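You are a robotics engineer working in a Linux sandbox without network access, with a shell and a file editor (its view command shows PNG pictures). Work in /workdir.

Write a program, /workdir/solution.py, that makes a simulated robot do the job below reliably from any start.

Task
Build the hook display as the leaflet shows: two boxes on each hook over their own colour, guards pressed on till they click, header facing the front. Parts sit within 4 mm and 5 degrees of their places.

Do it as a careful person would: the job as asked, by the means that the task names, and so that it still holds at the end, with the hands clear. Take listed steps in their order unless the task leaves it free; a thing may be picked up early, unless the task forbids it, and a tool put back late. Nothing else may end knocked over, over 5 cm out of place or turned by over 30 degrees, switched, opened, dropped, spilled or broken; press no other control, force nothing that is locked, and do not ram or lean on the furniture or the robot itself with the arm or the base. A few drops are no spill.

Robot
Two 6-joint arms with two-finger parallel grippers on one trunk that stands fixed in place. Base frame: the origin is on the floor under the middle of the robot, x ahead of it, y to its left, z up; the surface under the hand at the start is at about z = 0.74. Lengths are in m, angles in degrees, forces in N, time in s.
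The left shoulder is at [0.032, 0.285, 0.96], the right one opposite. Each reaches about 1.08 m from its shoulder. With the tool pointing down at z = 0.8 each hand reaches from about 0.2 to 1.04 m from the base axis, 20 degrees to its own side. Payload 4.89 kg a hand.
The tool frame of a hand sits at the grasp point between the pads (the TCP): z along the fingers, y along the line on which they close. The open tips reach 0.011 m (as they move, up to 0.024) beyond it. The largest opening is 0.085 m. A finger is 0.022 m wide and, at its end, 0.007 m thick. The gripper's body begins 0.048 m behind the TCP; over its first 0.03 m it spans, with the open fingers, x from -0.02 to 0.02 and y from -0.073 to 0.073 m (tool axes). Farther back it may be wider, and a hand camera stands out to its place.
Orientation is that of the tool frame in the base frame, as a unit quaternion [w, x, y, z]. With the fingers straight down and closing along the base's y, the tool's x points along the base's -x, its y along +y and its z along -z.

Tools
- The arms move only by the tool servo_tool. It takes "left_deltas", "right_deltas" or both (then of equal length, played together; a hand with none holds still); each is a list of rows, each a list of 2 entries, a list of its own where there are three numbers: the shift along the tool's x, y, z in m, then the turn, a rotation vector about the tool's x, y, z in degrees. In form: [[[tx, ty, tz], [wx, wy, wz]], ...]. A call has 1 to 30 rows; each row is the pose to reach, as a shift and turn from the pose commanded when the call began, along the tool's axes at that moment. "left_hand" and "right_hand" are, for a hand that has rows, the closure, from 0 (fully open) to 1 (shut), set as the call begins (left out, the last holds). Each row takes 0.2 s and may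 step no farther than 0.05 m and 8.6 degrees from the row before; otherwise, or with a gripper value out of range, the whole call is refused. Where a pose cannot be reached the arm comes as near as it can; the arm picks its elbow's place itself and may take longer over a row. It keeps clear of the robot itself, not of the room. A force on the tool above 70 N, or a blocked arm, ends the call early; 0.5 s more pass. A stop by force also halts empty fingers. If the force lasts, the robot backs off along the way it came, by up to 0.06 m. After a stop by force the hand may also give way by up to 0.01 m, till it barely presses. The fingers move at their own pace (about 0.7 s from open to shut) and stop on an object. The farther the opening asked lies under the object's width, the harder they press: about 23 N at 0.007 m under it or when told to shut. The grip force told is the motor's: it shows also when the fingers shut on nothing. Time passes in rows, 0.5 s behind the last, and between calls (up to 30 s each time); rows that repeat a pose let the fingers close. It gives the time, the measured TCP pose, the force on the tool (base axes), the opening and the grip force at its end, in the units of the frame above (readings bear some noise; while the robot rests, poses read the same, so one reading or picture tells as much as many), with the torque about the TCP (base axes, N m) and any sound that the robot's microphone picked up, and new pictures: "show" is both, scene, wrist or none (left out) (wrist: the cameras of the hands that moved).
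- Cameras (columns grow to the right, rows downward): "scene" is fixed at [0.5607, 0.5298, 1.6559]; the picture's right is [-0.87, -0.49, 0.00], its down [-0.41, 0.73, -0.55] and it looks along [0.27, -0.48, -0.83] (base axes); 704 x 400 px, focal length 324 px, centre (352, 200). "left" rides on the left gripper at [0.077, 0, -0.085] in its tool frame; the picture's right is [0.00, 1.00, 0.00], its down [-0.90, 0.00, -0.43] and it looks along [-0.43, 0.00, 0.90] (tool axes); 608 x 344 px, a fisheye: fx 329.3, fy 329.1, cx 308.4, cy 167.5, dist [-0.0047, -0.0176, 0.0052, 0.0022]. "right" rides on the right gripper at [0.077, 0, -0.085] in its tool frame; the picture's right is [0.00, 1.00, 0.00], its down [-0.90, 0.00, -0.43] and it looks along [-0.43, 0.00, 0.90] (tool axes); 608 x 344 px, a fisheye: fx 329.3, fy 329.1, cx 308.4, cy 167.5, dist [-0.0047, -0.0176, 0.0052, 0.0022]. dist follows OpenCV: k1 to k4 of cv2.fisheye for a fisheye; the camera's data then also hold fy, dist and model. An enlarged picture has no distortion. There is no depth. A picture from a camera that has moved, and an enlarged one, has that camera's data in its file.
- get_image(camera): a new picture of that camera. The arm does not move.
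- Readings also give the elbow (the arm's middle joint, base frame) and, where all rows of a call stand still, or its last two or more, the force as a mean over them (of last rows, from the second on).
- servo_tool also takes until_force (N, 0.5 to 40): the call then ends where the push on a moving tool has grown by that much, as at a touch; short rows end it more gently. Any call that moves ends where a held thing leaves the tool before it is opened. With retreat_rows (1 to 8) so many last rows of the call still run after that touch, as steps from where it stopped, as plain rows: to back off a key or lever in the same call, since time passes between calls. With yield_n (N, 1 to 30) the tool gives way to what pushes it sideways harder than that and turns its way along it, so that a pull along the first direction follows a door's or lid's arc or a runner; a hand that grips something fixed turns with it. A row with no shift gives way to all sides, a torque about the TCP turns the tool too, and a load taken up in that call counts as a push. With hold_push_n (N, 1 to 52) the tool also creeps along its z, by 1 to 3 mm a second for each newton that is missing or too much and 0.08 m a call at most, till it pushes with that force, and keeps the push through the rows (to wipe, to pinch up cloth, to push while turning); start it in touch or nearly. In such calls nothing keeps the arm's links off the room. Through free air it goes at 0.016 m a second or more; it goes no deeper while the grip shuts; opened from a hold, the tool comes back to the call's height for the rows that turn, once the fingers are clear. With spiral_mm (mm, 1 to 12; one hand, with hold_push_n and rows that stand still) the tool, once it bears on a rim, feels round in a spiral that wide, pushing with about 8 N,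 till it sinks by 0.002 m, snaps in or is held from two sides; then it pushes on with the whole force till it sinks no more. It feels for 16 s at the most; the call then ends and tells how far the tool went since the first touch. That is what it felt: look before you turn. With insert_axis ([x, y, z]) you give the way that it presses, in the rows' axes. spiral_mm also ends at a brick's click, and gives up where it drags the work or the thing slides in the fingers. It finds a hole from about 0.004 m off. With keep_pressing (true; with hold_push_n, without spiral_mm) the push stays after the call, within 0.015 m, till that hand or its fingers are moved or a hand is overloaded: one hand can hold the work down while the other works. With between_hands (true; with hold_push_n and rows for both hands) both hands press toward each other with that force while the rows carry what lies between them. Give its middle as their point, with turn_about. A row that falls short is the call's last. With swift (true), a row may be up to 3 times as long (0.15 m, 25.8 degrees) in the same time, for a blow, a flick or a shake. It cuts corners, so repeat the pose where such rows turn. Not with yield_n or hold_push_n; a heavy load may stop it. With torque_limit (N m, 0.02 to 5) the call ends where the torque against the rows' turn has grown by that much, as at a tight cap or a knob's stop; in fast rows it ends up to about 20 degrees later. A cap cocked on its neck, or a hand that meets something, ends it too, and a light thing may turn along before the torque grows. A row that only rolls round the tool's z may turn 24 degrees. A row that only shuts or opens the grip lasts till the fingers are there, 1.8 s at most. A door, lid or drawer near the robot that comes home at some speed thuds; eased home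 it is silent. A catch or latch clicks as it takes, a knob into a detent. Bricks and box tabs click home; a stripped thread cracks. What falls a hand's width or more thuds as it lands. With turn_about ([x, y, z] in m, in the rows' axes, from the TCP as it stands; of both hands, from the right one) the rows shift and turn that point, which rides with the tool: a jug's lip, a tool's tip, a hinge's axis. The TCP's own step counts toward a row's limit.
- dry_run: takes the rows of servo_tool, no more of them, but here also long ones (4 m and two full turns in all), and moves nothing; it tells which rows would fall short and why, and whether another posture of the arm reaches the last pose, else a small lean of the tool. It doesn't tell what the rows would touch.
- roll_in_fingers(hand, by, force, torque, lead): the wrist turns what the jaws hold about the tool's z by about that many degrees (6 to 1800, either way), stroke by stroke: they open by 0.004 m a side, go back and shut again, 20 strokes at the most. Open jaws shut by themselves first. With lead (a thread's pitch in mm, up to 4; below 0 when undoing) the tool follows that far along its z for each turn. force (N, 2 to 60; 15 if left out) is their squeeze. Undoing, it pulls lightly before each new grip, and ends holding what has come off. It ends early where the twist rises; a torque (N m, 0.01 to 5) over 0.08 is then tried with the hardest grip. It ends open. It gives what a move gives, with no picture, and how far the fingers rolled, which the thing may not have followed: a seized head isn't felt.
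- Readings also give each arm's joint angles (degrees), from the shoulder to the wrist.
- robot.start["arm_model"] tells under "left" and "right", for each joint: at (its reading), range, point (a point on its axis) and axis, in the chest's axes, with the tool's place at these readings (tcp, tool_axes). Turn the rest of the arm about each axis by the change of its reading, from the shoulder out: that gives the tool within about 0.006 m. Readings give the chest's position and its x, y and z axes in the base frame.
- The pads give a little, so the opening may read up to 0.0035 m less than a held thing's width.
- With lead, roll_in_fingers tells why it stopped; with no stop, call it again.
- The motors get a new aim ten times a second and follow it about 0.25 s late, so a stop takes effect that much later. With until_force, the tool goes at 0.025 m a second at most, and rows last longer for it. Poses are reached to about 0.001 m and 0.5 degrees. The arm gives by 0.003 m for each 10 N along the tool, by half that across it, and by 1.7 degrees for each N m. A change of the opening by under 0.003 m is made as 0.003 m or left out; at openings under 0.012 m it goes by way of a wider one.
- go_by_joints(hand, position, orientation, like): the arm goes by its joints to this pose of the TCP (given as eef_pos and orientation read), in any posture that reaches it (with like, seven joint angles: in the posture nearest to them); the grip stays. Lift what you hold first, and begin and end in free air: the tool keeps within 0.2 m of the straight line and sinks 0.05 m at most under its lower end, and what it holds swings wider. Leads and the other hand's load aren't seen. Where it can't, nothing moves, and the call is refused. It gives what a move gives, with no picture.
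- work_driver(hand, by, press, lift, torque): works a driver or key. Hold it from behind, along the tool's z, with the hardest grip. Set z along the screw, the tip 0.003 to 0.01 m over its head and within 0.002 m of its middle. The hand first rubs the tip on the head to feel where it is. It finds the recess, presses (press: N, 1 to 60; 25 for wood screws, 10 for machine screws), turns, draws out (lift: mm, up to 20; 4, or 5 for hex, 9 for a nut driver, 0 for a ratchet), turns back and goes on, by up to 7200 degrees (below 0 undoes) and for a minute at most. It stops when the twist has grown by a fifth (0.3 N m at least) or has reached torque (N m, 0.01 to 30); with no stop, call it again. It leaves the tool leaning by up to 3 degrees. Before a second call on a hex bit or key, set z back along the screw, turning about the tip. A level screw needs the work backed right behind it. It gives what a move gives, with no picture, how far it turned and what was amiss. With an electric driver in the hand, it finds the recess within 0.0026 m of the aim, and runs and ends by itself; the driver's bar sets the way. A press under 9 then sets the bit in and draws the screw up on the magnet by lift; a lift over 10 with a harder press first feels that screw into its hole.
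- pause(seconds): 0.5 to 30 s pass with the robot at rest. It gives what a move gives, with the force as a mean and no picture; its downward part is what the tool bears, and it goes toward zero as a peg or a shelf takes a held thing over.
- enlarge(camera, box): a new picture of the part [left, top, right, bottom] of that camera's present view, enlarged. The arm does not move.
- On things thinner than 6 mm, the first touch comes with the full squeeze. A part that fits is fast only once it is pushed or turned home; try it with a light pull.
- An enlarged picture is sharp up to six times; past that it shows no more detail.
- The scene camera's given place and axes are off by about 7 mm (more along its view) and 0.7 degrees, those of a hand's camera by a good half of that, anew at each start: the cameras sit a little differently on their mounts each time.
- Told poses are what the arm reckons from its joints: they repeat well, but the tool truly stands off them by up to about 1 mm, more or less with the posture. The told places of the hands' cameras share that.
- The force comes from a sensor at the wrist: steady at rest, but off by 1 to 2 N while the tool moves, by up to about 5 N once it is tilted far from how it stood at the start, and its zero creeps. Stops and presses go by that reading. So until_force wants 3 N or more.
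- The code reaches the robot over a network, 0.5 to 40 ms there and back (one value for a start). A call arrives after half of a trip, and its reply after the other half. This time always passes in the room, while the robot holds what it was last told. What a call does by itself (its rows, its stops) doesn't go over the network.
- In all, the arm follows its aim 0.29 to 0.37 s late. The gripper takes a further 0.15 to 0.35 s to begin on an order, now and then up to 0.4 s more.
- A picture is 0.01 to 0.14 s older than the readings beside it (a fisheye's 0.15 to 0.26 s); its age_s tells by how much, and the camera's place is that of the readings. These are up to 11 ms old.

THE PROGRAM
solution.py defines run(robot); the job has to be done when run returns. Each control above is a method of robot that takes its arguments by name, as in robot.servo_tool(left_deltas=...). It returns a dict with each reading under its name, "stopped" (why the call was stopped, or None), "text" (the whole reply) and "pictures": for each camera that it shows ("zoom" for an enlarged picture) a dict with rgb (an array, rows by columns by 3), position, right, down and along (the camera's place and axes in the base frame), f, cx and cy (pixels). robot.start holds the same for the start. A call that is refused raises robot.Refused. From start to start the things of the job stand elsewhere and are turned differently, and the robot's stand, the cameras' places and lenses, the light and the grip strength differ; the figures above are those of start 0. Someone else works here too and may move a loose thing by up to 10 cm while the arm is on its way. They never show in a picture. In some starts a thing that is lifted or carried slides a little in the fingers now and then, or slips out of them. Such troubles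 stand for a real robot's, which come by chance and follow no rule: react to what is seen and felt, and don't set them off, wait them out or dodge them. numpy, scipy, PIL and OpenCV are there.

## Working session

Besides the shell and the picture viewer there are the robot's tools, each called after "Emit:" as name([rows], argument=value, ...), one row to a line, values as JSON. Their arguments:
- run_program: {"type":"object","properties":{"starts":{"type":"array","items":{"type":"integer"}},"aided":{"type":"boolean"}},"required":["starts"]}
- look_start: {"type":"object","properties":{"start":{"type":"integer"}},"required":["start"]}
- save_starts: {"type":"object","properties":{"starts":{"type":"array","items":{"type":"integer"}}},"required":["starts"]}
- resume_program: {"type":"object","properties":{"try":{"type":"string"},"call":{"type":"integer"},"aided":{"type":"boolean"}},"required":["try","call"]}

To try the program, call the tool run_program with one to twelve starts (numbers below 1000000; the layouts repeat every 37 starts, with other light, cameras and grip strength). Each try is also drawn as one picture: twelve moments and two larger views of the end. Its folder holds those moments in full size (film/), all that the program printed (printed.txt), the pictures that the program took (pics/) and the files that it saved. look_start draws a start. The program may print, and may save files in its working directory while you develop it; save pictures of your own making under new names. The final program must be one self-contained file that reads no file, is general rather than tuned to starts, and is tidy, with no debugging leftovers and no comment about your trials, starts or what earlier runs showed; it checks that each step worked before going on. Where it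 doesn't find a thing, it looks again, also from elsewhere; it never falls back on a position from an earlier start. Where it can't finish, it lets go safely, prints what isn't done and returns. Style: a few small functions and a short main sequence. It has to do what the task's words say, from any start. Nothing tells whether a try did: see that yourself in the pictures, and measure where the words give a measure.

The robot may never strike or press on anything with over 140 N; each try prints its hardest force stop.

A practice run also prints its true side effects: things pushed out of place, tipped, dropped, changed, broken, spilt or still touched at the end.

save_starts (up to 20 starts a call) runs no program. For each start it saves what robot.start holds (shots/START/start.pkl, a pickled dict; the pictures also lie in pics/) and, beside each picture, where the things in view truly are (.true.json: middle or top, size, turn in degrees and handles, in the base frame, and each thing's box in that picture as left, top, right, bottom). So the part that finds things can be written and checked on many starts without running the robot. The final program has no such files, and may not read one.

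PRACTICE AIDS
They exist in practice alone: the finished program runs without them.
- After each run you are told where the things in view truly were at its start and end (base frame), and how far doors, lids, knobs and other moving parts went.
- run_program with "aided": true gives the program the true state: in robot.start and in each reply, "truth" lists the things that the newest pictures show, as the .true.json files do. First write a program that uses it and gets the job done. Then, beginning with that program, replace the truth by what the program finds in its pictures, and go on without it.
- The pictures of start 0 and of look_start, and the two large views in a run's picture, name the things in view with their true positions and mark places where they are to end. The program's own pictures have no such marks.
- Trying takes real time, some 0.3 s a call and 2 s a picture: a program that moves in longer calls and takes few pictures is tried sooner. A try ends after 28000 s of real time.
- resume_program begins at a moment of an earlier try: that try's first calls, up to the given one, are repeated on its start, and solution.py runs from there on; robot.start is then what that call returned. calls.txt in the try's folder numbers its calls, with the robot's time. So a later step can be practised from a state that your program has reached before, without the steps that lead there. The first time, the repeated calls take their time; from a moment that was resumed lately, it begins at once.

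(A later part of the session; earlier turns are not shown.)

```bash
cd /workdir && cat src/g_task.py
```

```text
# ---------------------------------------------------------------- handling

IN_THE_FINGERS = freedom(4, 1, 4, 1.2, 5, 1.5)
LIFTS = {PANEL: 0.035, HOOK: 0.045}


def reach(arm, take, grip):
    """Feels forward from a hover to a grip's pose."""
    arm.grip = grip
    if abs(arm.gap - grip.opening) > 2 * MM:
        arm.set_gap(grip.opening)
    arm.go([take @ shift(z=-45)])
    if arm.follow([take], step=0.005, until_force=9) and apart(arm.tool, take)[0] > 2.5 * MM:
        raise Trouble('the fingers met something on their way')
    arm.follow([take])


def close_on(arm, kind):
    """Shuts the fingers, gently on a carton, and checks that the part is between them."""
    width = arm.grip.width
    arm.set_gap(width - 4 * MM if kind in BOXES.values() else 0)
    if not width - 3.3 * MM < arm.gap < width + 2 * MM:
        raise Trouble(f'the fingers shut at {arm.gap / MM:.1f} mm instead of {width / MM:.0f} mm')


def open_fingers(arm, place=None):
    """Opens a little. With a place, the hand goes there meanwhile."""
    arm.held = None
    arm.servo([arm.aim if place is None else place], max(letting_go(arm.grip), arm.gap + 4 * MM))


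def withdraw(arm):
    arm.grip = None
    arm.go([arm.aim @ RETREAT], step=0.012)


def let_go(arm):
    open_fingers(arm)
    withdraw(arm)


def pick_up(world, plan, lift):
    """Takes a last look at a thing from above it, grips it and lifts it."""
    arm, thing = plan.arm, plan.thing
    take = inv(thing.pose) @ plan.take
    world.move(arm, plan.take @ HOVER, [plan.take])
    arm.set_gap(max(plan.grip.opening, 0.06 * (arm.room(arm.aim, 0.06, world.obstacles()) > 0.005)))
    view = world.picture(arm)
    if not thing.on_display and not world.refit(thing, [view], freedom(2.5, 2.5, 0.4, 0.5, 0.5, 3)):
        raise Trouble(f'the {thing.kind.name} is not where it was')
    for gone in world.missing(view, thing):
        raise Trouble(f'a {gone.kind.name} is not where it was')
    reach(arm, thing.pose @ take, plan.grip)
    close_on(arm, thing.kind)
    arm.held, arm.grasp, arm.held_gap, arm.taken_from = thing, plan.grasp, arm.gap, arm.tool @ plan.grasp
    thing.on_display = False
    arm.go([pose(lift) @ arm.aim], step=0.012)


def carry(arm, places, **options):
    """Moves the held thing through these poses."""
    return arm.follow([place @ inv(arm.grasp) for place in places], **options)


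def see_in_hand(world, arm, views):
    """Measures how the held thing sits in the fingers, and tells whether it could."""
    seen = any(world.refit(arm.held, views, scale * IN_THE_FINGERS, arm.tool @ shift(z=12)) for scale in (1, 2.5))
    arm.grasp = inv(arm.tool) @ arm.held.pose
    return seen


def set_down(world, arm, place):
    """Lowers the held thing until it stands at this pose, and lets go."""
    above = pose(LIFTS.get(arm.held.kind, 0.025) * Z) @ place
    world.move(arm, above @ inv(arm.grasp), [place @ inv(arm.grasp)])
    see_in_hand(world, arm, [world.picture(arm, arm.held.outline())])
    carry(arm, [above], step=0.01)
    carry(arm, [place], step=0.004, until_force=7)
    let_go(arm)


def back_up(world, arm, hook):
    """Puts the shut fingers just behind a hook, or else behind a tab near it, where they take the push on its rod."""
    options = [(grip.cost + cost + 80 * abs((inv(hook.pose) @ T)[1, 3]), T, grip)
               for thing in (hook, world.all(PANEL)[0]) for grip in BACKSTOPS[thing.kind]
               for cost, T, _ in takes(arm, thing, grip, np.concatenate([world.obstacles(thing), world.in_the_way(arm)]))]
    if not options:
        raise Trouble('the panel cannot be backed up')
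    _, take, grip = min(options, key=lambda option: option[0])
    world.move(arm, take @ RETREAT)
    reach(arm, take, grip)


def free_hands(world):
    """Draws empty hands back from what they were at, and puts a held thing back where it was taken."""
    for arm in sorted(world.arms, key=lambda arm: arm.held is not None):
        if arm.held:
            set_down(world, arm, arm.taken_from)
        elif arm.grip:
            let_go(arm)


# ---------------------------------------------------------------- the leaflet

class Step:
    """One part's place on the display, and the way there as shifts from it: a hover, further stations and a last push."""

    def __init__(self, name, kind, base, offset, stations, push):
        self.name, self.kind, self.base, self.offset = name, kind, base, offset
        self.stations, self.push = stations, push
        self.thing, self.done, self.clicked = None, False, False

    def goal(self):
        return self.base.thing.pose @ self.offset

    def way(self):
        return [self.goal() @ station for station in self.stations + [self.push]]

    def outline(self, thing):
        """Points on a thing and on this place."""
        return np.concatenate([thing.outline(), Thing(self.kind, self.goal()).outline()])

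    def error(self):
        """How far the part is from its place, in millimetres along the place's axes and in degrees."""
        off = inv(self.goal()) @ self.thing.pose
        tilt = np.degrees(np.arccos(np.clip(off[2, 2], -1, 1)))
        angle = tilt if self.kind is GUARD else np.degrees(norm(rotvec_of(off @ alternatives(self.kind)), axis=1).min())
        return (apply(off, self.kind.centre) - self.kind.centre) / MM, angle

    def fits(self):
        offset, angle = self.error()
        return self.clicked if self.kind is GUARD else norm(offset) < 2.6 and angle < 3.8


def leaflet_stages(foot, colours):
    """The leaflet's steps. Those within a stage may be done in any order."""
    start = Step('foot', FOOT, None, None, [], None)
    start.thing, start.done = foot, True
    panel = Step('panel', PANEL, start, shift(40, 0, 16), [shift(z=40)], shift(z=-1.5))
    hooks = [Step(f'hook over {colour}', HOOK, panel, shift(0, y, 160), [shift(-22, 0, 32), shift(0, 0, 30)], shift(z=-1.5))
             for y, colour in zip(HOOK_PLACES, colours)]
    rear, front = ([Step(f'{name} {colour} box', BOXES[colour], hook, shift(x, 0, -116), [shift(-108 - x, 0, 4.5), shift(z=4.5)],
                         shift(z=0.5)) for hook, colour in zip(hooks, colours)] for name, x in (('rear', -27.5), ('front', -52)))
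    guards = [Step(f'guard over {colour}', GUARD, hook, shift(-73, 0, -31) @ turn(Y, -90), [shift(z=24)], shift(z=-12))
              for hook, colour in zip(hooks, colours)]
    header = Step('header', HEADER, panel, shift(z=165), [shift(z=24)], shift(z=-1))
    return [[panel], hooks, rear, front, guards, [header]]


def open_steps(stages):
    """What is left to do in the first stage that is not finished."""
    return next(filter(None, ([step for step in stage if not step.done] for stage in stages)), [])


# ---------------------------------------------------------------- checking the display

NEAR_ITS_PLACE = freedom(3, 3, 3, 2, 2, 2)
ALONG_THE_ROD = freedom(7, 2, 2, 3, 3, 4)


def register(world, base, views):
    """Fits the foot or the panel to the pictures, and sets each picture right by it."""
    spread = freedom(1.5, 1.5, about_y=0.5 * (base.kind is PANEL), about_z=0.4)
    if not any(world.refit(base, views, scale * spread, base.pose) for scale in (1, 4)):
        raise Trouble(f'the {base.kind.name} is not where it was')
    for view in views:
        seen = refine(base.kind, base.pose, [view], world.solids(base), freedom(1, 1, 1), np.eye(4))
        view.told = base.pose @ inv(seen) @ view.told


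def both_views(world, step, thing):
    """A picture of a thing and its place from each hand."""
    views = [world.picture(arm, step.outline(thing)) for arm in world.arms]
    register(world, world.all(FOOT if step.kind is PANEL else PANEL)[0], views)
    return views


def check(world, step, views):
    """Looks at how a step's part sits. It is forgotten if it is not there, and counts as loose if it faces the back."""
    thing = step.thing
    seen = any(world.refit(thing, views, spread) for spread in (NEAR_ITS_PLACE, ALONG_THE_ROD))
    if seen and step.kind is HEADER:
        turn_print_forward(world, thing, views)
    step.done = step.clicked or seen and step.fits()
    if not step.done and not (seen and step.error()[1] < 30):
        step.thing, thing.on_display = None, False
        if not seen:
            world.forget(thing)


def find_on_the_way(world, step, views):
    """Looks whether a part that is lacking has come to rest in its place or on the last stretch to it."""
    seeds = between(step.goal(), step.way()[0], np.linspace(0, 0.8, 2 + int(apart(step.goal(), step.way()[0])[0] / 0.015)))
    fitted = [fit(step.kind, seed, views, world.solids(), ALONG_THE_ROD) for seed in seeds]
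    new = [(score, i) for i, (place, score) in enumerate(fitted)
           if not any(alike(step.kind, place, other.pose, 0.016, 180) for other in world.all(step.kind))]
    if new and max(new)[0] > step.kind.least + 0.1:
        step.thing = Thing(step.kind, fitted[max(new)[1]][0])
        step.thing.on_display = True
        world.things.append(step.thing)
        check(world, step, views)


def inspect(world, stages):
    """Looks at the display from both sides, and checks every part on it that nothing has been built on."""
    steps = [step for stage in stages for step in stage]
    foot = world.all(FOOT)[0]
    views = world.look_round(apply(foot.pose, slab(-60, 50, -120, 120, 30, 230)), 0.34, ((70, 58), (20, 34)))
    bases = [step.base for step in steps if step.thing]
    register(world, steps[0].thing if steps[0] in bases else foot, views)
    for step in steps[::-1]:
        if step.thing and step not in bases:
            check(world, step, views)
    for step in open_steps(stages):
        if not step.thing and world.lacks(step.kind):
            find_on_the_way(world, step, views)
    for rear, front in zip(*stages[2:4]):
        boxes = sorted(filter(None, (rear.thing, front.thing)), key=lambda box: -box.pose[0, 3])
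        for step, box in itertools.zip_longest((rear, front), boxes):
            step.thing = box
            step.done = box is not None and step.fits()


def recover(world, stages):
    """Frees the hands and finds out how everything stands now."""
    free_hands(world)
    views = overviews(world)
    check_things(world, views)
    inspect(world, stages)
    search_table(world, views)


# ---------------------------------------------------------------- building

PATIENCE, ROUNDS = 16, 70


def lower_in(world, step, arm, way):
    """Takes the held part from the hover to its seat and opens the fingers, if it gets there."""
    if carry(arm, way[:-1], step=0.005, until_force=9) and apart(arm.held.pose, way[-2])[0] > 3 * MM:
        return
    carry(arm, way[-1:], step=0.004, until_force=8)
    if apart(arm.held.pose, way[-1])[0] < 4.5 * MM:
        open_fingers(arm)


def press_home(world, step, arm, way):
    """Presses a guard on until it clicks, against the other hand, and then opens the fingers.

    It is done briskly, since the boxes creep along the rods while a held guard bears on a hook.
    """
    hover = way[0]
    carry(arm, [hover])
    back_up(world, world.other(arm), step.base.thing)
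    resting = arm.force
    for depth, limit in ((18, 8), (29, 50), (33, 50), (36, 50), (39, 50), (42, 50), (44, 50)):
        carry(arm, [hover @ shift(z=-depth)], step=0.006, settle=0)
        step.clicked = 'snap' in arm.heard or 'click' in arm.heard
        if step.clicked or norm(arm.force - resting) > limit or apart(arm.held.pose, hover)[0] > 0.034:
            break
    if step.clicked:
        open_fingers(arm, hover @ shift(z=-24) @ inv(arm.grasp))
    else:
        carry(arm, [hover], step=0.006)
        let_go(world.other(arm))


def insert(world, step, plan, first):
    """Lines the held part up with its place, seen from both hands, and puts it in from this station on."""
    arm, helper, seat = plan.arm, world.other(plan.arm), press_home if step.kind is GUARD else lower_in
    for miss in ((0, 0), (0, 0), (0.8, 0.8), (-0.8, -0.8), (0.8, -0.8), (-0.8, 0.8)):
        tools = [T @ plan.twin @ inv(arm.grasp) for T in step.way()[first:]]
        busy = np.concatenate([T @ hand_cuboids(letting_go(plan.grip)) for T in tools + [tools[-1] @ RETREAT]])
        direction = (25, 62) if step.kind is HEADER else (75, 50)
        world.aim_camera(helper, step.outline(arm.held), world.solids(arm.held), 0.3, *direction, keep_off=busy)
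        if not see_in_hand(world, arm, both_views(world, step, arm.held)):
            raise Trouble(f'the {step.kind.name} does not show in the fingers')
        way = [shift(*miss) @ T @ plan.twin for T in step.way()[first:]]
        seat(world, step, arm, way)
        if not arm.held:
            return
        print(f'The {step.name} met resistance; lining it up again.')
        carry(arm, [T for T in way[-2::-1] if apart(T, way[0])[0] < apart(arm.held.pose, way[0])[0]], step=0.008)
    raise Trouble(f'the {step.kind.name} does not go in')


def put_in_place(world, step, plan):
    """Takes a part to its place, puts it in and looks at how it sits. One that sits amiss there is only lifted a little."""
    arm, thing, amiss = plan.arm, plan.thing, step.thing is not None
    lift = (step.way()[-2] - step.goal())[:3, 3] if amiss else LIFTS.get(step.kind, 0.02) * Z
    pick_up(world, plan, lift)
    step.thing = None
    if not amiss:
        tools = [T @ plan.twin @ inv(arm.grasp) for T in step.way()]
        world.move(arm, tools[0], tools[1:])
    insert(world, step, plan, -2 if amiss else 0)
    thing.pose, thing.on_display, step.thing = step.goal() @ plan.twin, True, thing
    withdraw(arm)
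    free_hands(world)
    check(world, step, both_views(world, step, thing))
    if not step.thing:
        raise Trouble(f'the {step.kind.name} is not in its place')


def work_on(world, steps):
    """Does whichever of these steps is the easiest, or sets a part down so that it can be taken better."""
    options = []
    for step in steps:
        things = [step.thing] if step.thing else [thing for thing in world.all(step.kind) if not thing.on_display]
        way = step.way()[-2 if step.thing else 0:-1] + [step.goal()]
        if things:
            options.append((best_plan(world, things, way), step, things[0], way))
            if options[-1][0] and options[-1][0].cost < EASY:
                break
    if not options:
        raise Trouble(f'no {steps[0].kind.name} has been found')
    plan, step, thing, way = min(options, key=lambda option: option[0].cost if option[0] else np.inf)
    if plan and (plan.cost < 2 * AWKWARD or step.thing):
        world.failures[plan.arm, id(plan.grip)] += 1
        put_in_place(world, step, plan)
    elif not step.thing:
        plan, place = staging(world, thing, way)
        world.failures[plan.arm, id(plan.grip)] += 1
        pick_up(world, plan, LIFTS.get(step.kind, 0.02) * Z)
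        set_down(world, plan.arm, place @ plan.twin)
    else:
        raise Trouble(f'there is no grip on the {step.name}')
    world.failures[plan.arm, id(plan.grip)] -= 1


def build(world, stages):
    """Works through the leaflet until an inspection finds every part in its place, looking again after each setback."""
    setbacks, unsure = 0, False
    for _ in range(ROUNDS):
        try:
            if unsure:
                recover(world, stages)
                unsure = False
            if steps := open_steps(stages):
                work_on(world, steps)
            else:
                inspect(world, stages)
                if not open_steps(stages):
                    return
        except (Trouble, world.robot.Refused) as trouble:
            print(f'Setback: {trouble}.')
            setbacks, unsure = setbacks + 1, True
            if setbacks > PATIENCE:
                return


def stand_clear(world):
    """Lets go of everything and takes both hands away."""
    for action in [free_hands] + [lambda world, arm=arm: world.park(arm) for arm in world.arms * 2]:
        try:
            action(world)
        except (Trouble, world.robot.Refused) as trouble:
            print(f'While standing clear: {trouble}.')


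def run(robot):
    world = World(robot)
    try:
        stages = leaflet_stages(*survey(world))
        build(world, stages)
        undone = [step.name for stage in stages for step in stage if not step.done]
    except (Trouble, robot.Refused) as trouble:
        undone = [f'the whole display, as {trouble}']
    stand_clear(world)
    print('Not done: ' + ', '.join(undone) if undone else 'The display is built.')
```

```bash
cd /workdir && cat src/c_parts.py src/d_vision.py
```

```text
# ---------------------------------------------------------------- the parts

def slab(*limits, bevel=0):
    """The corners of a cuboid given in millimetres, with its edges bevelled if asked."""
    insets = bevel * np.kron(1 - np.eye(3), [1, -1]) if bevel else np.zeros((1, 6))
    return corners([block(*(limits + inset)) for inset in insets])


def lathe(*rings):
    """A round solid about z from (height, radius) rings in millimetres."""
    angles = np.radians(np.arange(10, 360, 20))
    return np.array([(r * np.cos(a), r * np.sin(a), z) for z, r in rings for a in angles]) * MM


def rectangle(width, height):
    return np.array([(-width, -height, 0), (width, -height, 0), (width, height, 0), (-width, height, 0)]) * MM / 2


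class Kind:
    """The shape of a part: convex solids for collisions, and points along its edges for finding it in pictures.

    marks are printed or cut outlines, each a pose whose z is the face's normal and a polygon in that pose.
    downs are the directions that can point down when it lies on the table; twins is its symmetry about z.
    least is the share of its edges that pictures must show for it to count as seen.
    """

    def __init__(self, name, colour, solids, marks=(), spacing=6, downs=(-Z,), twins=1, least=0.45):
        self.name, self.colour, self.spacing, self.least = name, colour, spacing * MM, least
        self.twins = turn(Z, np.arange(twins) * 360 / twins)
        self.cuboids = np.array([block(*np.stack([s.min(0), s.max(0)], 1).ravel() / MM) for s in solids])
        self.hull = ConvexHull(np.concatenate(solids))
        self.centre = (self.hull.min_bound + self.hull.max_bound) / 2
        self.postures = [self.standing(down) for down in downs]
        edges = [edge + (part,) for part, solid in enumerate(solids) for edge in self.edges_of(solid)]
        for T, polygon in marks:
            outline = apply(T, polygon)
            edges += [(a, b, T[:3, 2], T[:3, 2], True, -1) for a, b in zip(outline, np.roll(outline, 1, 0))]
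        samples = [(a + (b - a) * (k + 0.5) / count, unit(b - a), (m, n), sharp, part) for a, b, m, n, sharp, part in edges
                   for count in [max(1, int(norm(b - a) / self.spacing))] for k in range(count)]
        samples = [s for s in samples if not self.covered(s[0], s[2], s[4])]
        order = np.random.default_rng(0).permutation(len(samples))
        self.points, self.tangents, self.normals, self.sharp, self.part = (np.array(c)[order] for c in zip(*samples))

    @staticmethod
    def edges_of(solid):
        hull = ConvexHull(solid)
        for i, (face, neighbours) in enumerate(zip(hull.simplices, hull.neighbors)):
            for k, j in enumerate(neighbours):
                m, n = hull.equations[[i, j], :3]
                if i < j and m @ n < 0.999:
                    yield (*solid[np.delete(face, k)], m, n, m @ n < 0.6)

    def covered(self, point, normals, part):
        """Whether another solid of this part joins on at an edge point."""
        probes = point + 0.3 * MM * np.array([normals[0] - normals[1] / 2, normals[1] - normals[0] / 2])
        inside = np.abs(apply(inv(self.cuboids), probes)).max(-1).min(-1) < 1
        return part >= 0 and np.delete(inside, part).any()

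    def showing(self, eye, samples):
        """Which edge samples are outlines or creases for an eye, or a stack of eyes, in the part's frame."""
        normals = self.normals[samples]
        first, second = (eye @ n.T > (n * self.points[samples]).sum(-1) for n in (normals[:, 0], normals[:, 1]))
        return (first != second) | (first & second & self.sharp[samples])

    def standing(self, down):
        """The pose in which the part lies on the plane z = 0 with about this direction pointing down."""
        face = self.hull.equations[np.argmax(self.hull.equations[:, :3] @ down)]
        axis = np.cross(face[:3], -Z)
        T = pose(rotvec=unit(axis if norm(axis) > 1e-6 else Y) * np.arccos(np.clip(-face[2], -1, 1)))
        T[:3, 3] = -apply(T, self.centre) * [1, 1, 0] - face[3] * Z
        return T


def on_faces(half_thickness, y, z):
    """Poses for marks on a part's front and back face; their x is the part's y or -y, their y is up."""
    return [turn(Z, a) @ shift(half_thickness, y, z) @ turn(Z, 90) @ turn(X, 90) for a in (0, 180)]


def box_kind(colour):
    hole = np.array([(-7, 0, 0), (7, 0, 0), (7, 7, 0), (0, 13.5, 0), (-7, 7, 0)]) * MM
    tab = np.concatenate([slab(-1.25, 1.25, -22, 22, 70, 90), slab(-1.25, 1.25, -18, 18, 70, 94)])
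    return Kind(colour + ' box', colour, [slab(-11, 11, -25, 25, 0, 70), tab],
                [(T, rectangle(42.5, 25.5)) for T in on_faces(11, 0, 51.2)] + [(T, hole) for T in on_faces(1.25, 0, 75)],
                downs=(-Z, X, Y), twins=2)


HOOK_PLACES = (76, 0, -76)
LABELS = [shift(-58.2, y, 16.7) for y in HOOK_PLACES]
ROD_TIP = np.array([-84.5, 0, -31]) * MM
BOXES = {colour: box_kind(colour) for colour in ('teal', 'yellow', 'red')}
FOOT = Kind('foot', 'dark', [slab(-78, 78, -128, 128, 0, 16, bevel=1.6), slab(29, 51, -122, 122, 16, 46)],
            [(T, rectangle(28.4, 62.5)) for T in LABELS], spacing=8)
PANEL = Kind('panel', 'any', [slab(-3, 3, -114, 114, 0, 157)]
             + [slab(-3, 3, s * a, s * b, 157, 165) for s in (1, -1) for a, b in ((10.7, 65.3), (86.7, 114))]
             + [slab(-3, 3, s * 25, s * 51, 165, 179) for s in (1, -1)],
             [(T, rectangle(3.6, 3.6)) for column in range(12) for row in range(7)
              for T in on_faces(3, 18.43 * (column - 5.5), 145.4 - 18 * row)], downs=(X,), twins=2)
HOOK = Kind('hook', 'any', [slab(-6.5, -3.5, -10, 10, -39, -3), slab(-6.5, 6.5, -10, 10, -3, 0), slab(3.5, 6.5, -10, 10, -22, -3),
                            apply(shift(z=-31) @ turn(Y, -90), lathe((6.5, 2.5), (82, 2.5), (84.5, 1)))],
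            spacing=4, downs=(-Z, Y, -Y, Z - 0.3 * X, X), least=0.55)
GUARD = Kind('guard', 'orange', [lathe((0, 9), (17.5, 9), (20, 7))],
             [(turn(X, 180), lathe((0, 4.2))[::2])], spacing=4, downs=(-Z, X, Z), twins=24)
HEADER = Kind('header', 'blue', [slab(-9, 9, -110, 110, 0, 18),
                                 np.concatenate([slab(-2, 2, -110, 110, 18, 50), slab(-2, 2, -104, 104, 18, 56)])],
              spacing=8, downs=(-Z, X + 0.2 * Z), twins=2)
HOLDER = Kind('panel holder', 'wood', [slab(-30, 30, -125, 125, 0, 26)], spacing=8, twins=2, least=0.5)
REST = Kind('hook rest', 'wood', [slab(-29, 29, -75, 75, 0, 8), slab(8, 14, -75, 75, 8, 56)])
LEAFLET = Kind('leaflet', 'any', [slab(0, 3, -210, 210, 0, 297)], spacing=12)


class Thing:
    """A part and where it is believed to be."""

    def __init__(self, kind, place):
        self.kind, self.pose = kind, place
        self.on_display = self.dropped = False

    def cuboids(self):
        return self.pose @ self.kind.cuboids

    def centre(self):
        return apply(self.pose, self.kind.centre)

    def centred(self):
        """The part's own axes at its centre."""
        return self.pose @ pose(self.kind.centre)

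    def outline(self):
        """A few points spread over the part's edges."""
        return apply(self.pose, self.kind.points[self.kind.part >= 0][:40])


# ---------------------------------------------------------------- seeing

#            hue (degrees), saturation, brightness
COLOURS = {'red': ((-18, 11), (0.38, 1), (0.1, 1)), 'orange': ((15, 30), (0.58, 1), (0.2, 1)),
           'wood': ((26, 40), (0.3, 0.62), (0.15, 1)), 'yellow': ((38, 56), (0.5, 1), (0.15, 1)),
           'teal': ((170, 199), (0.33, 1), (0.1, 1)), 'blue': ((208, 228), (0.46, 1), (0.08, 1)),
           'dark': ((-30, 330), (0, 0.5), (0, 0.48)), 'any': ((-30, 330), (0, 1), (0, 1))}
DIRECTIONS = 12


def sample(image, pixels):
    """Interpolated values of an image at an (n, m, 2) array of pixel positions."""
    return cv2.remap(image, pixels.astype(np.float32), None, cv2.INTER_LINEAR)


def white_balance(rgb):
    """Gains that take out a camera's colour cast, from a picture that shows mostly the pale table."""
    pale = (rgb[..., 1] > np.median(rgb[..., 1])) & (rgb.min(2) > 0.7 * rgb.max(2))
    table = np.median(rgb[pale], axis=0)
    return (np.array([1, 1, 0.925]) * table[1] / table).astype(np.float32)


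class View:
    """A picture from a hand's camera, with its edges and colours."""

    def __init__(self, picture, arm, robot_body):
        self.arm = arm
        self.robot_body = robot_body[norm(robot_body[:, :3, 3] - picture['position'], axis=1) > 0.045]
        self.f, self.middle = picture['f'], np.array([picture['cx'], picture['cy']]) - 0.5
        self.told = camera_pose(picture)
        rgb = cv2.GaussianBlur(np.asarray(picture['rgb'], np.float32) / 255, (0, 0), 0.9)
        if arm.white_balance is None:
            arm.white_balance = white_balance(rgb)
        rgb = np.minimum(rgb * arm.white_balance, 1)
        self.size = np.array(rgb.shape[1::-1])
        self.hsv = cv2.cvtColor(rgb, cv2.COLOR_RGB2HSV)
        self.hsv[..., 0] = (self.hsv[..., 0] + 30) % 360 - 30
        self.lab = cv2.cvtColor(rgb, cv2.COLOR_RGB2LAB)
        dx, dy = (cv2.Sobel(self.lab, cv2.CV_32F, *order, scale=1 / 8) for order in ((1, 0), (0, 1)))
        xx, xy, yy = (dx * dx).sum(2), (dx * dy).sum(2), (dy * dy).sum(2)
        angle = np.arctan2(2 * xy, xx - yy) / 2
        strength = np.sqrt((xx + yy + np.hypot(xx - yy, 2 * xy)) / 2)
        self.noise = max(0.2, float(np.percentile(strength, 40)))
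        slopes = [(100 * strength * f(angle)).astype(np.int16) for f in (np.cos, np.sin)]
        self.edges = cv2.Canny(*slopes, 250 * self.noise, 450 * self.noise, L2gradient=True) > 0
        self.edge_direction = (angle / np.pi + 0.5) * DIRECTIONS
        self.distances = {}

    def camera(self, mount_error=None):
        error = self.arm.mount_error if mount_error is None else mount_error
        return self.told @ pose(error[:3], error[3:])

    def project(self, points, mount_error=None):
        """Pixel positions of points, and the size of a pixel at each of them."""
        local = apply(inv(self.camera(mount_error)), points)
        scale = np.maximum(local[..., 2], 0.01) / self.f
        return local[..., :2] / scale[..., None] + self.middle, scale

    def sees(self, points, cuboids):
        """Which points are in the picture and hidden neither by the robot nor by the cuboids."""
        pixels, _ = self.project(points)
        seen = np.all((pixels > 3) & (pixels < self.size - 4), axis=1)
        seen[seen] = ~behind(self.camera()[:3, 3], points[seen], np.concatenate([self.robot_body, cuboids])).any(0)
        return seen

    def mask(self, colour):
        return cv2.inRange(self.hsv, *np.array(COLOURS[colour], float).T).astype(np.float32) / 255

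    def edge_distances(self, colour):
        """For each direction, every pixel's distance to the nearest such edge beside that colour."""
        if colour not in self.distances:
            near = cv2.dilate(cv2.medianBlur(self.mask(colour), 3), np.ones((5, 5))) > 0
            maps = []
            for k in range(DIRECTIONS):
                aligned = np.abs((self.edge_direction - k + DIRECTIONS / 2) % DIRECTIONS - DIRECTIONS / 2) < 1.2
                maps.append(cv2.distanceTransform((~(self.edges & near & aligned)).astype(np.uint8), cv2.DIST_L2, 3))
            self.distances[colour] = np.minimum(maps, 255).astype(np.uint8)
        return self.distances[colour]


def visible_samples(kind, place, view, others):
    """The edge samples of a part that this view shows."""
    eye = apply(inv(place), view.camera()[:3, 3])
    samples = np.flatnonzero(kind.showing(eye, slice(None)))
    own = behind(eye, kind.points[samples], kind.cuboids) & (np.arange(len(kind.cuboids))[:, None] != kind.part[samples])
    samples = samples[~own.any(0)]
    return samples[view.sees(apply(place, kind.points[samples]), others)]


def likeness(kind, places, sights, width):
    """For each candidate pose, the share of the part's edges that the pictures show, to within width."""
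    hits, total = np.zeros(len(places)), np.zeros(len(places))
    for view, samples in sights:
        local = (inv(view.camera()) @ places).astype(np.float32)
        points = apply(local, kind.points[samples].astype(np.float32))
        tangents = kind.tangents[samples].astype(np.float32) @ local[:, :3, :3].swapaxes(1, 2)
        depth = np.maximum(points[..., 2], 0.01)
        x, y = points[..., 0] / depth, points[..., 1] / depth
        angle = np.arctan2(tangents[..., 1] - y * tangents[..., 2], tangents[..., 0] - x * tangents[..., 2])
        u, v = (np.rint(c * view.f + m).astype(int) for c, m in zip((x, y), view.middle))
        shown = kind.showing(inv(local)[:, :3, 3], samples) & (u >= 0) & (u < view.size[0]) & (v >= 0) & (v < view.size[1])
        direction = np.rint(angle * (DIRECTIONS / np.pi)).astype(int) % DIRECTIONS
        distance = view.edge_distances(kind.colour)[direction, v * shown, u * shown]
        hits += (shown * np.maximum(0, 1 - (distance / (width * view.f / depth + 1.5)) ** 2)).sum(1)
        total += shown.sum(1)
    return hits / (total + 3)


def nudged(place, steps, frame):
    """The pose after small shifts along the axes of a frame and turns about them."""
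    return frame @ pose(steps[..., :3], steps[..., 3:]) @ inv(frame) @ place


def freedom(x=0.0, y=0.0, z=0.0, about_x=0.0, about_y=0.0, about_z=0.0):
    """How far a pose may be off, in millimetres and degrees."""
    return np.concatenate([np.array([x, y, z]) * MM, np.radians([about_x, about_y, about_z])]) + 1e-6


def search(kind, place, views, others, spread, frame, tries=300):
    """The step from this pose that fits the pictures best, by a shrinking random search."""
    rng = np.random.default_rng(1)
    mean, covariance = np.zeros(6), np.diag(spread ** 2)
    for width in np.geomspace(max(1.5 * MM, 0.7 * spread[:3].max()), 0.8 * MM, 4):
        now = nudged(place, mean, frame)
        sights = [(view, visible_samples(kind, now, view, others)[:110]) for view in views]
        for _ in range(2):
            steps = np.vstack([mean, rng.multivariate_normal(mean, covariance, tries)])
            scores = likeness(kind, nudged(place, steps, frame), sights, width) - 0.004 * ((steps / spread) ** 2).sum(1)
            best = steps[np.argsort(-scores)[:tries // 15]]
            mean, covariance = best[:3].mean(0), 0.25 * covariance + 0.9 * np.cov(best.T)
    return mean


def matches(kind, place, view, others, reach):
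    """Pairs the part's visible edge samples with the nearest strong edges across them in the picture."""
    samples = visible_samples(kind, place, view, others)
    if len(samples) < 3:
        return None
    points = kind.points[samples]
    pixels, scale = view.project(apply(place, points))
    along = unit(view.project(apply(place, points + MM * kind.tangents[samples]))[0] - pixels)
    across = along[:, ::-1] * [1, -1]
    offsets = np.linspace(-1, 1, 25) * (reach / scale[:, None] + 2)
    line = pixels[:, None] + offsets[..., None] * across[:, None]
    slope = norm(sum(sample(view.lab, line + (0.7 * across + t * along)[:, None])
                     - sample(view.lab, line - (0.7 * across - t * along)[:, None]) for t in (-1, 0, 1)), axis=-1) / 4.2
    peaks = (slope[:, 1:-1] > slope[:, :-2]) & (slope[:, 1:-1] >= slope[:, 2:]) & (slope[:, 1:-1] > 2.5 * view.noise)
    rank = peaks * np.sqrt(slope[:, 1:-1]) * np.exp(-1.2 * np.linspace(-1, 1, 25)[1:-1] ** 2)
    rows = np.flatnonzero(peaks.any(1))
    best = rank[rows].argmax(1) + 1
    left, top, right = (slope[rows, best + k] for k in (-1, 0, 1))
    offset = offsets[rows, best] + (offsets[rows, 1] - offsets[rows, 0]) * (right - left) / (2 * (2 * top - left - right))
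    weight = across[rows] / np.hypot(0.6, 0.25 * MM / scale[rows, None])
    return view, points[rows], pixels[rows] + offset[:, None] * across[rows], weight


def misfit(pairs, place, mount_error=None):
    """Robust residuals of matched edge samples."""
    view, points, pixels, weight = pairs
    error = ((view.project(apply(place, points), mount_error)[0] - pixels) * weight).sum(1)
    return 0.5 * np.sign(error) * np.sqrt(np.log1p(error ** 2))


def refine(kind, place, views, others, spread, frame, step=0.0):
    """Fits a pose to the edges with sub-pixel precision, starting with a step that makes it nearly right."""
    step = step / spread
    for reach in (1.6 * MM, 0.9 * MM):
        now = nudged(place, step * spread, frame)
        found = [pairs for view in views if (pairs := matches(kind, now, view, others, reach))]
        step = least_squares(lambda s: np.concatenate(
            [s] + [misfit(pairs, nudged(place, s * spread, frame)) for pairs in found]), step, max_nfev=12).x
    return nudged(place, step * spread, frame)


def quality(kind, place, views, others):
    """The share of the part's visible edges that are found just where they should be."""
    sights = [(view, visible_samples(kind, place, view, others)) for view in views]
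    return likeness(kind, place[None], sights, 0.8 * MM)[0]


def fit(kind, place, views, others, spread, frame=None):
    """The best pose near this one and its quality. The spread is about the part's centre, or in the given frame."""
    frame = pose(apply(place, kind.centre)) if frame is None else frame
    place = refine(kind, place, views, others, spread, frame, search(kind, place, views, others, spread, frame))
    return place, quality(kind, place, views, others)


def calibrate(arms, foot, views, others):
    """Fits the foot's pose and how each hand's camera sits on its mount to pictures of the foot."""
    spread = np.concatenate([freedom(30, 30, about_z=10)] + [freedom(4, 4, 6, 0.4, 0.4, 0.4)] * len(arms))
    start, found = foot.pose, []

    def unpack(values):
        steps = (values * spread).reshape(-1, 6)
        return nudged(start, steps[0], start), dict(zip(arms, steps[1:]))

    def residuals(values):
        place, errors = unpack(values)
        return np.concatenate([values] + [misfit(pairs, place, errors[pairs[0].arm]) for pairs in found])

    for view in views:
        seen, score = fit(FOOT, start, [view], others, freedom(7, 7, 6, 0.5, 0.5, 1))
        if score > 0.4:
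            found.append(matches(FOOT, seen, view, others, MM))
    values = least_squares(residuals, np.concatenate([np.zeros(6)] + [arm.mount_error for arm in arms]) / spread).x
    foot.pose, errors = unpack(values)
    for arm in arms:
        arm.mount_error = errors[arm]
    return len(found)


ON_TABLE = freedom(5, 5, about_z=7)
ASKEW = freedom(5, 5, 5, 9, 9, 9)


def promising(kind, spots, views, others):
    """The spots that show the part's colour, or edges if it has none, in most of the views that see them."""
    def signs(view):
        if kind.colour == 'any':
            return cv2.dilate(view.edges.astype(np.float32), np.ones((29, 29)))
        return cv2.dilate(cv2.medianBlur(view.mask(kind.colour), 3), np.ones((9, 9)))

    hits = np.array([sample(signs(view), view.project(spots)[0][None])[0] > 0.5 for view in views])
    chosen = np.flatnonzero(hits.any(0))
    seen = np.array([view.sees(spots[chosen], others) for view in views])
    return chosen[(hits[:, chosen] & seen).sum(0) > 0.6 * seen.sum(0) + 0.3]


def guesses(kind, spots, views, others, postures, yaws):
    """Poses on the spots that roughly fit the pictures, the best first and no two alike."""
    found = []
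    for posture in postures:
        chosen = spots[promising(kind, spots + apply(posture, kind.centre), views, others)]
        upright = abs(posture[2, 2]) > 0.99
        turns = turn(Z, [yaw for yaw in yaws if not upright or yaw < 360 / len(kind.twins)]) @ posture
        for cell in np.unique(chosen[:, :2] // 0.08, axis=0):
            near = chosen[np.all(chosen[:, :2] // 0.08 == cell, axis=1)]
            centres = near + apply(posture, kind.centre)
            sights = [(view, np.arange(min(150, len(kind.points)))) for view in views
                      if view.sees(centres, others).mean() > 0.4]
            places = (pose(near)[:, None] @ turns).reshape(-1, 4, 4)
            scores = likeness(kind, places, sights, 5 * MM) * len(sights) / (len(sights) + 0.2)
            found += [(scores[i], places[i]) for i in np.argsort(-scores)[:40]]
    best = []
    for score, place in sorted(found, key=lambda item: -item[0]):
        if len(best) < 12 and not any(alike(kind, place, other, 0.02, 25) for other in best):
            best.append(place)
    return best


def alike(kind, A, B, distance, angle):
    """Whether two poses of a part are within a distance and an angle of each other, allowing for its symmetry."""
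    if norm(apply(A, kind.centre) - apply(B, kind.centre)) > distance:
        return False
    return np.degrees(norm(rotvec_of(inv(A) @ B @ kind.twins), axis=1).min()) < angle + 180 / 24 * (len(kind.twins) > 2)


def find(kind, spots, views, others, count=1, postures=None, yaws=range(0, 360, 12), spreads=(ON_TABLE,)):
    """Up to count things of a kind that lie on the spots, the surest first. Each further spread has to fit better."""
    rough = guesses(kind, spots, views, others, postures or kind.postures, yaws)
    fitted = [(place, score - 0.1 * rank) for rank, spread in enumerate(spreads) for guess in rough[:3 + 3 * count]
              for place, score in [fit(kind, guess, views, others, spread)]]
    found = []
    for place, score in sorted(fitted, key=lambda item: -item[1]):
        if len(found) < count and score > kind.least and clearance(place @ kind.cuboids, others) > -5 * MM:
            found.append(Thing(kind, place))
            others = np.concatenate([others, place @ kind.cuboids])
    return found


def spots_in(frame, x0, x1, y0, y1, step=6):
    """A grid of points on the table, with limits in millimetres from a frame."""
    x, y = np.meshgrid(np.arange(x0, x1, step), np.arange(y0, y1, step))
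    return apply(frame, np.stack([x.ravel(), y.ravel(), np.zeros(x.size)], 1) * MM)
```

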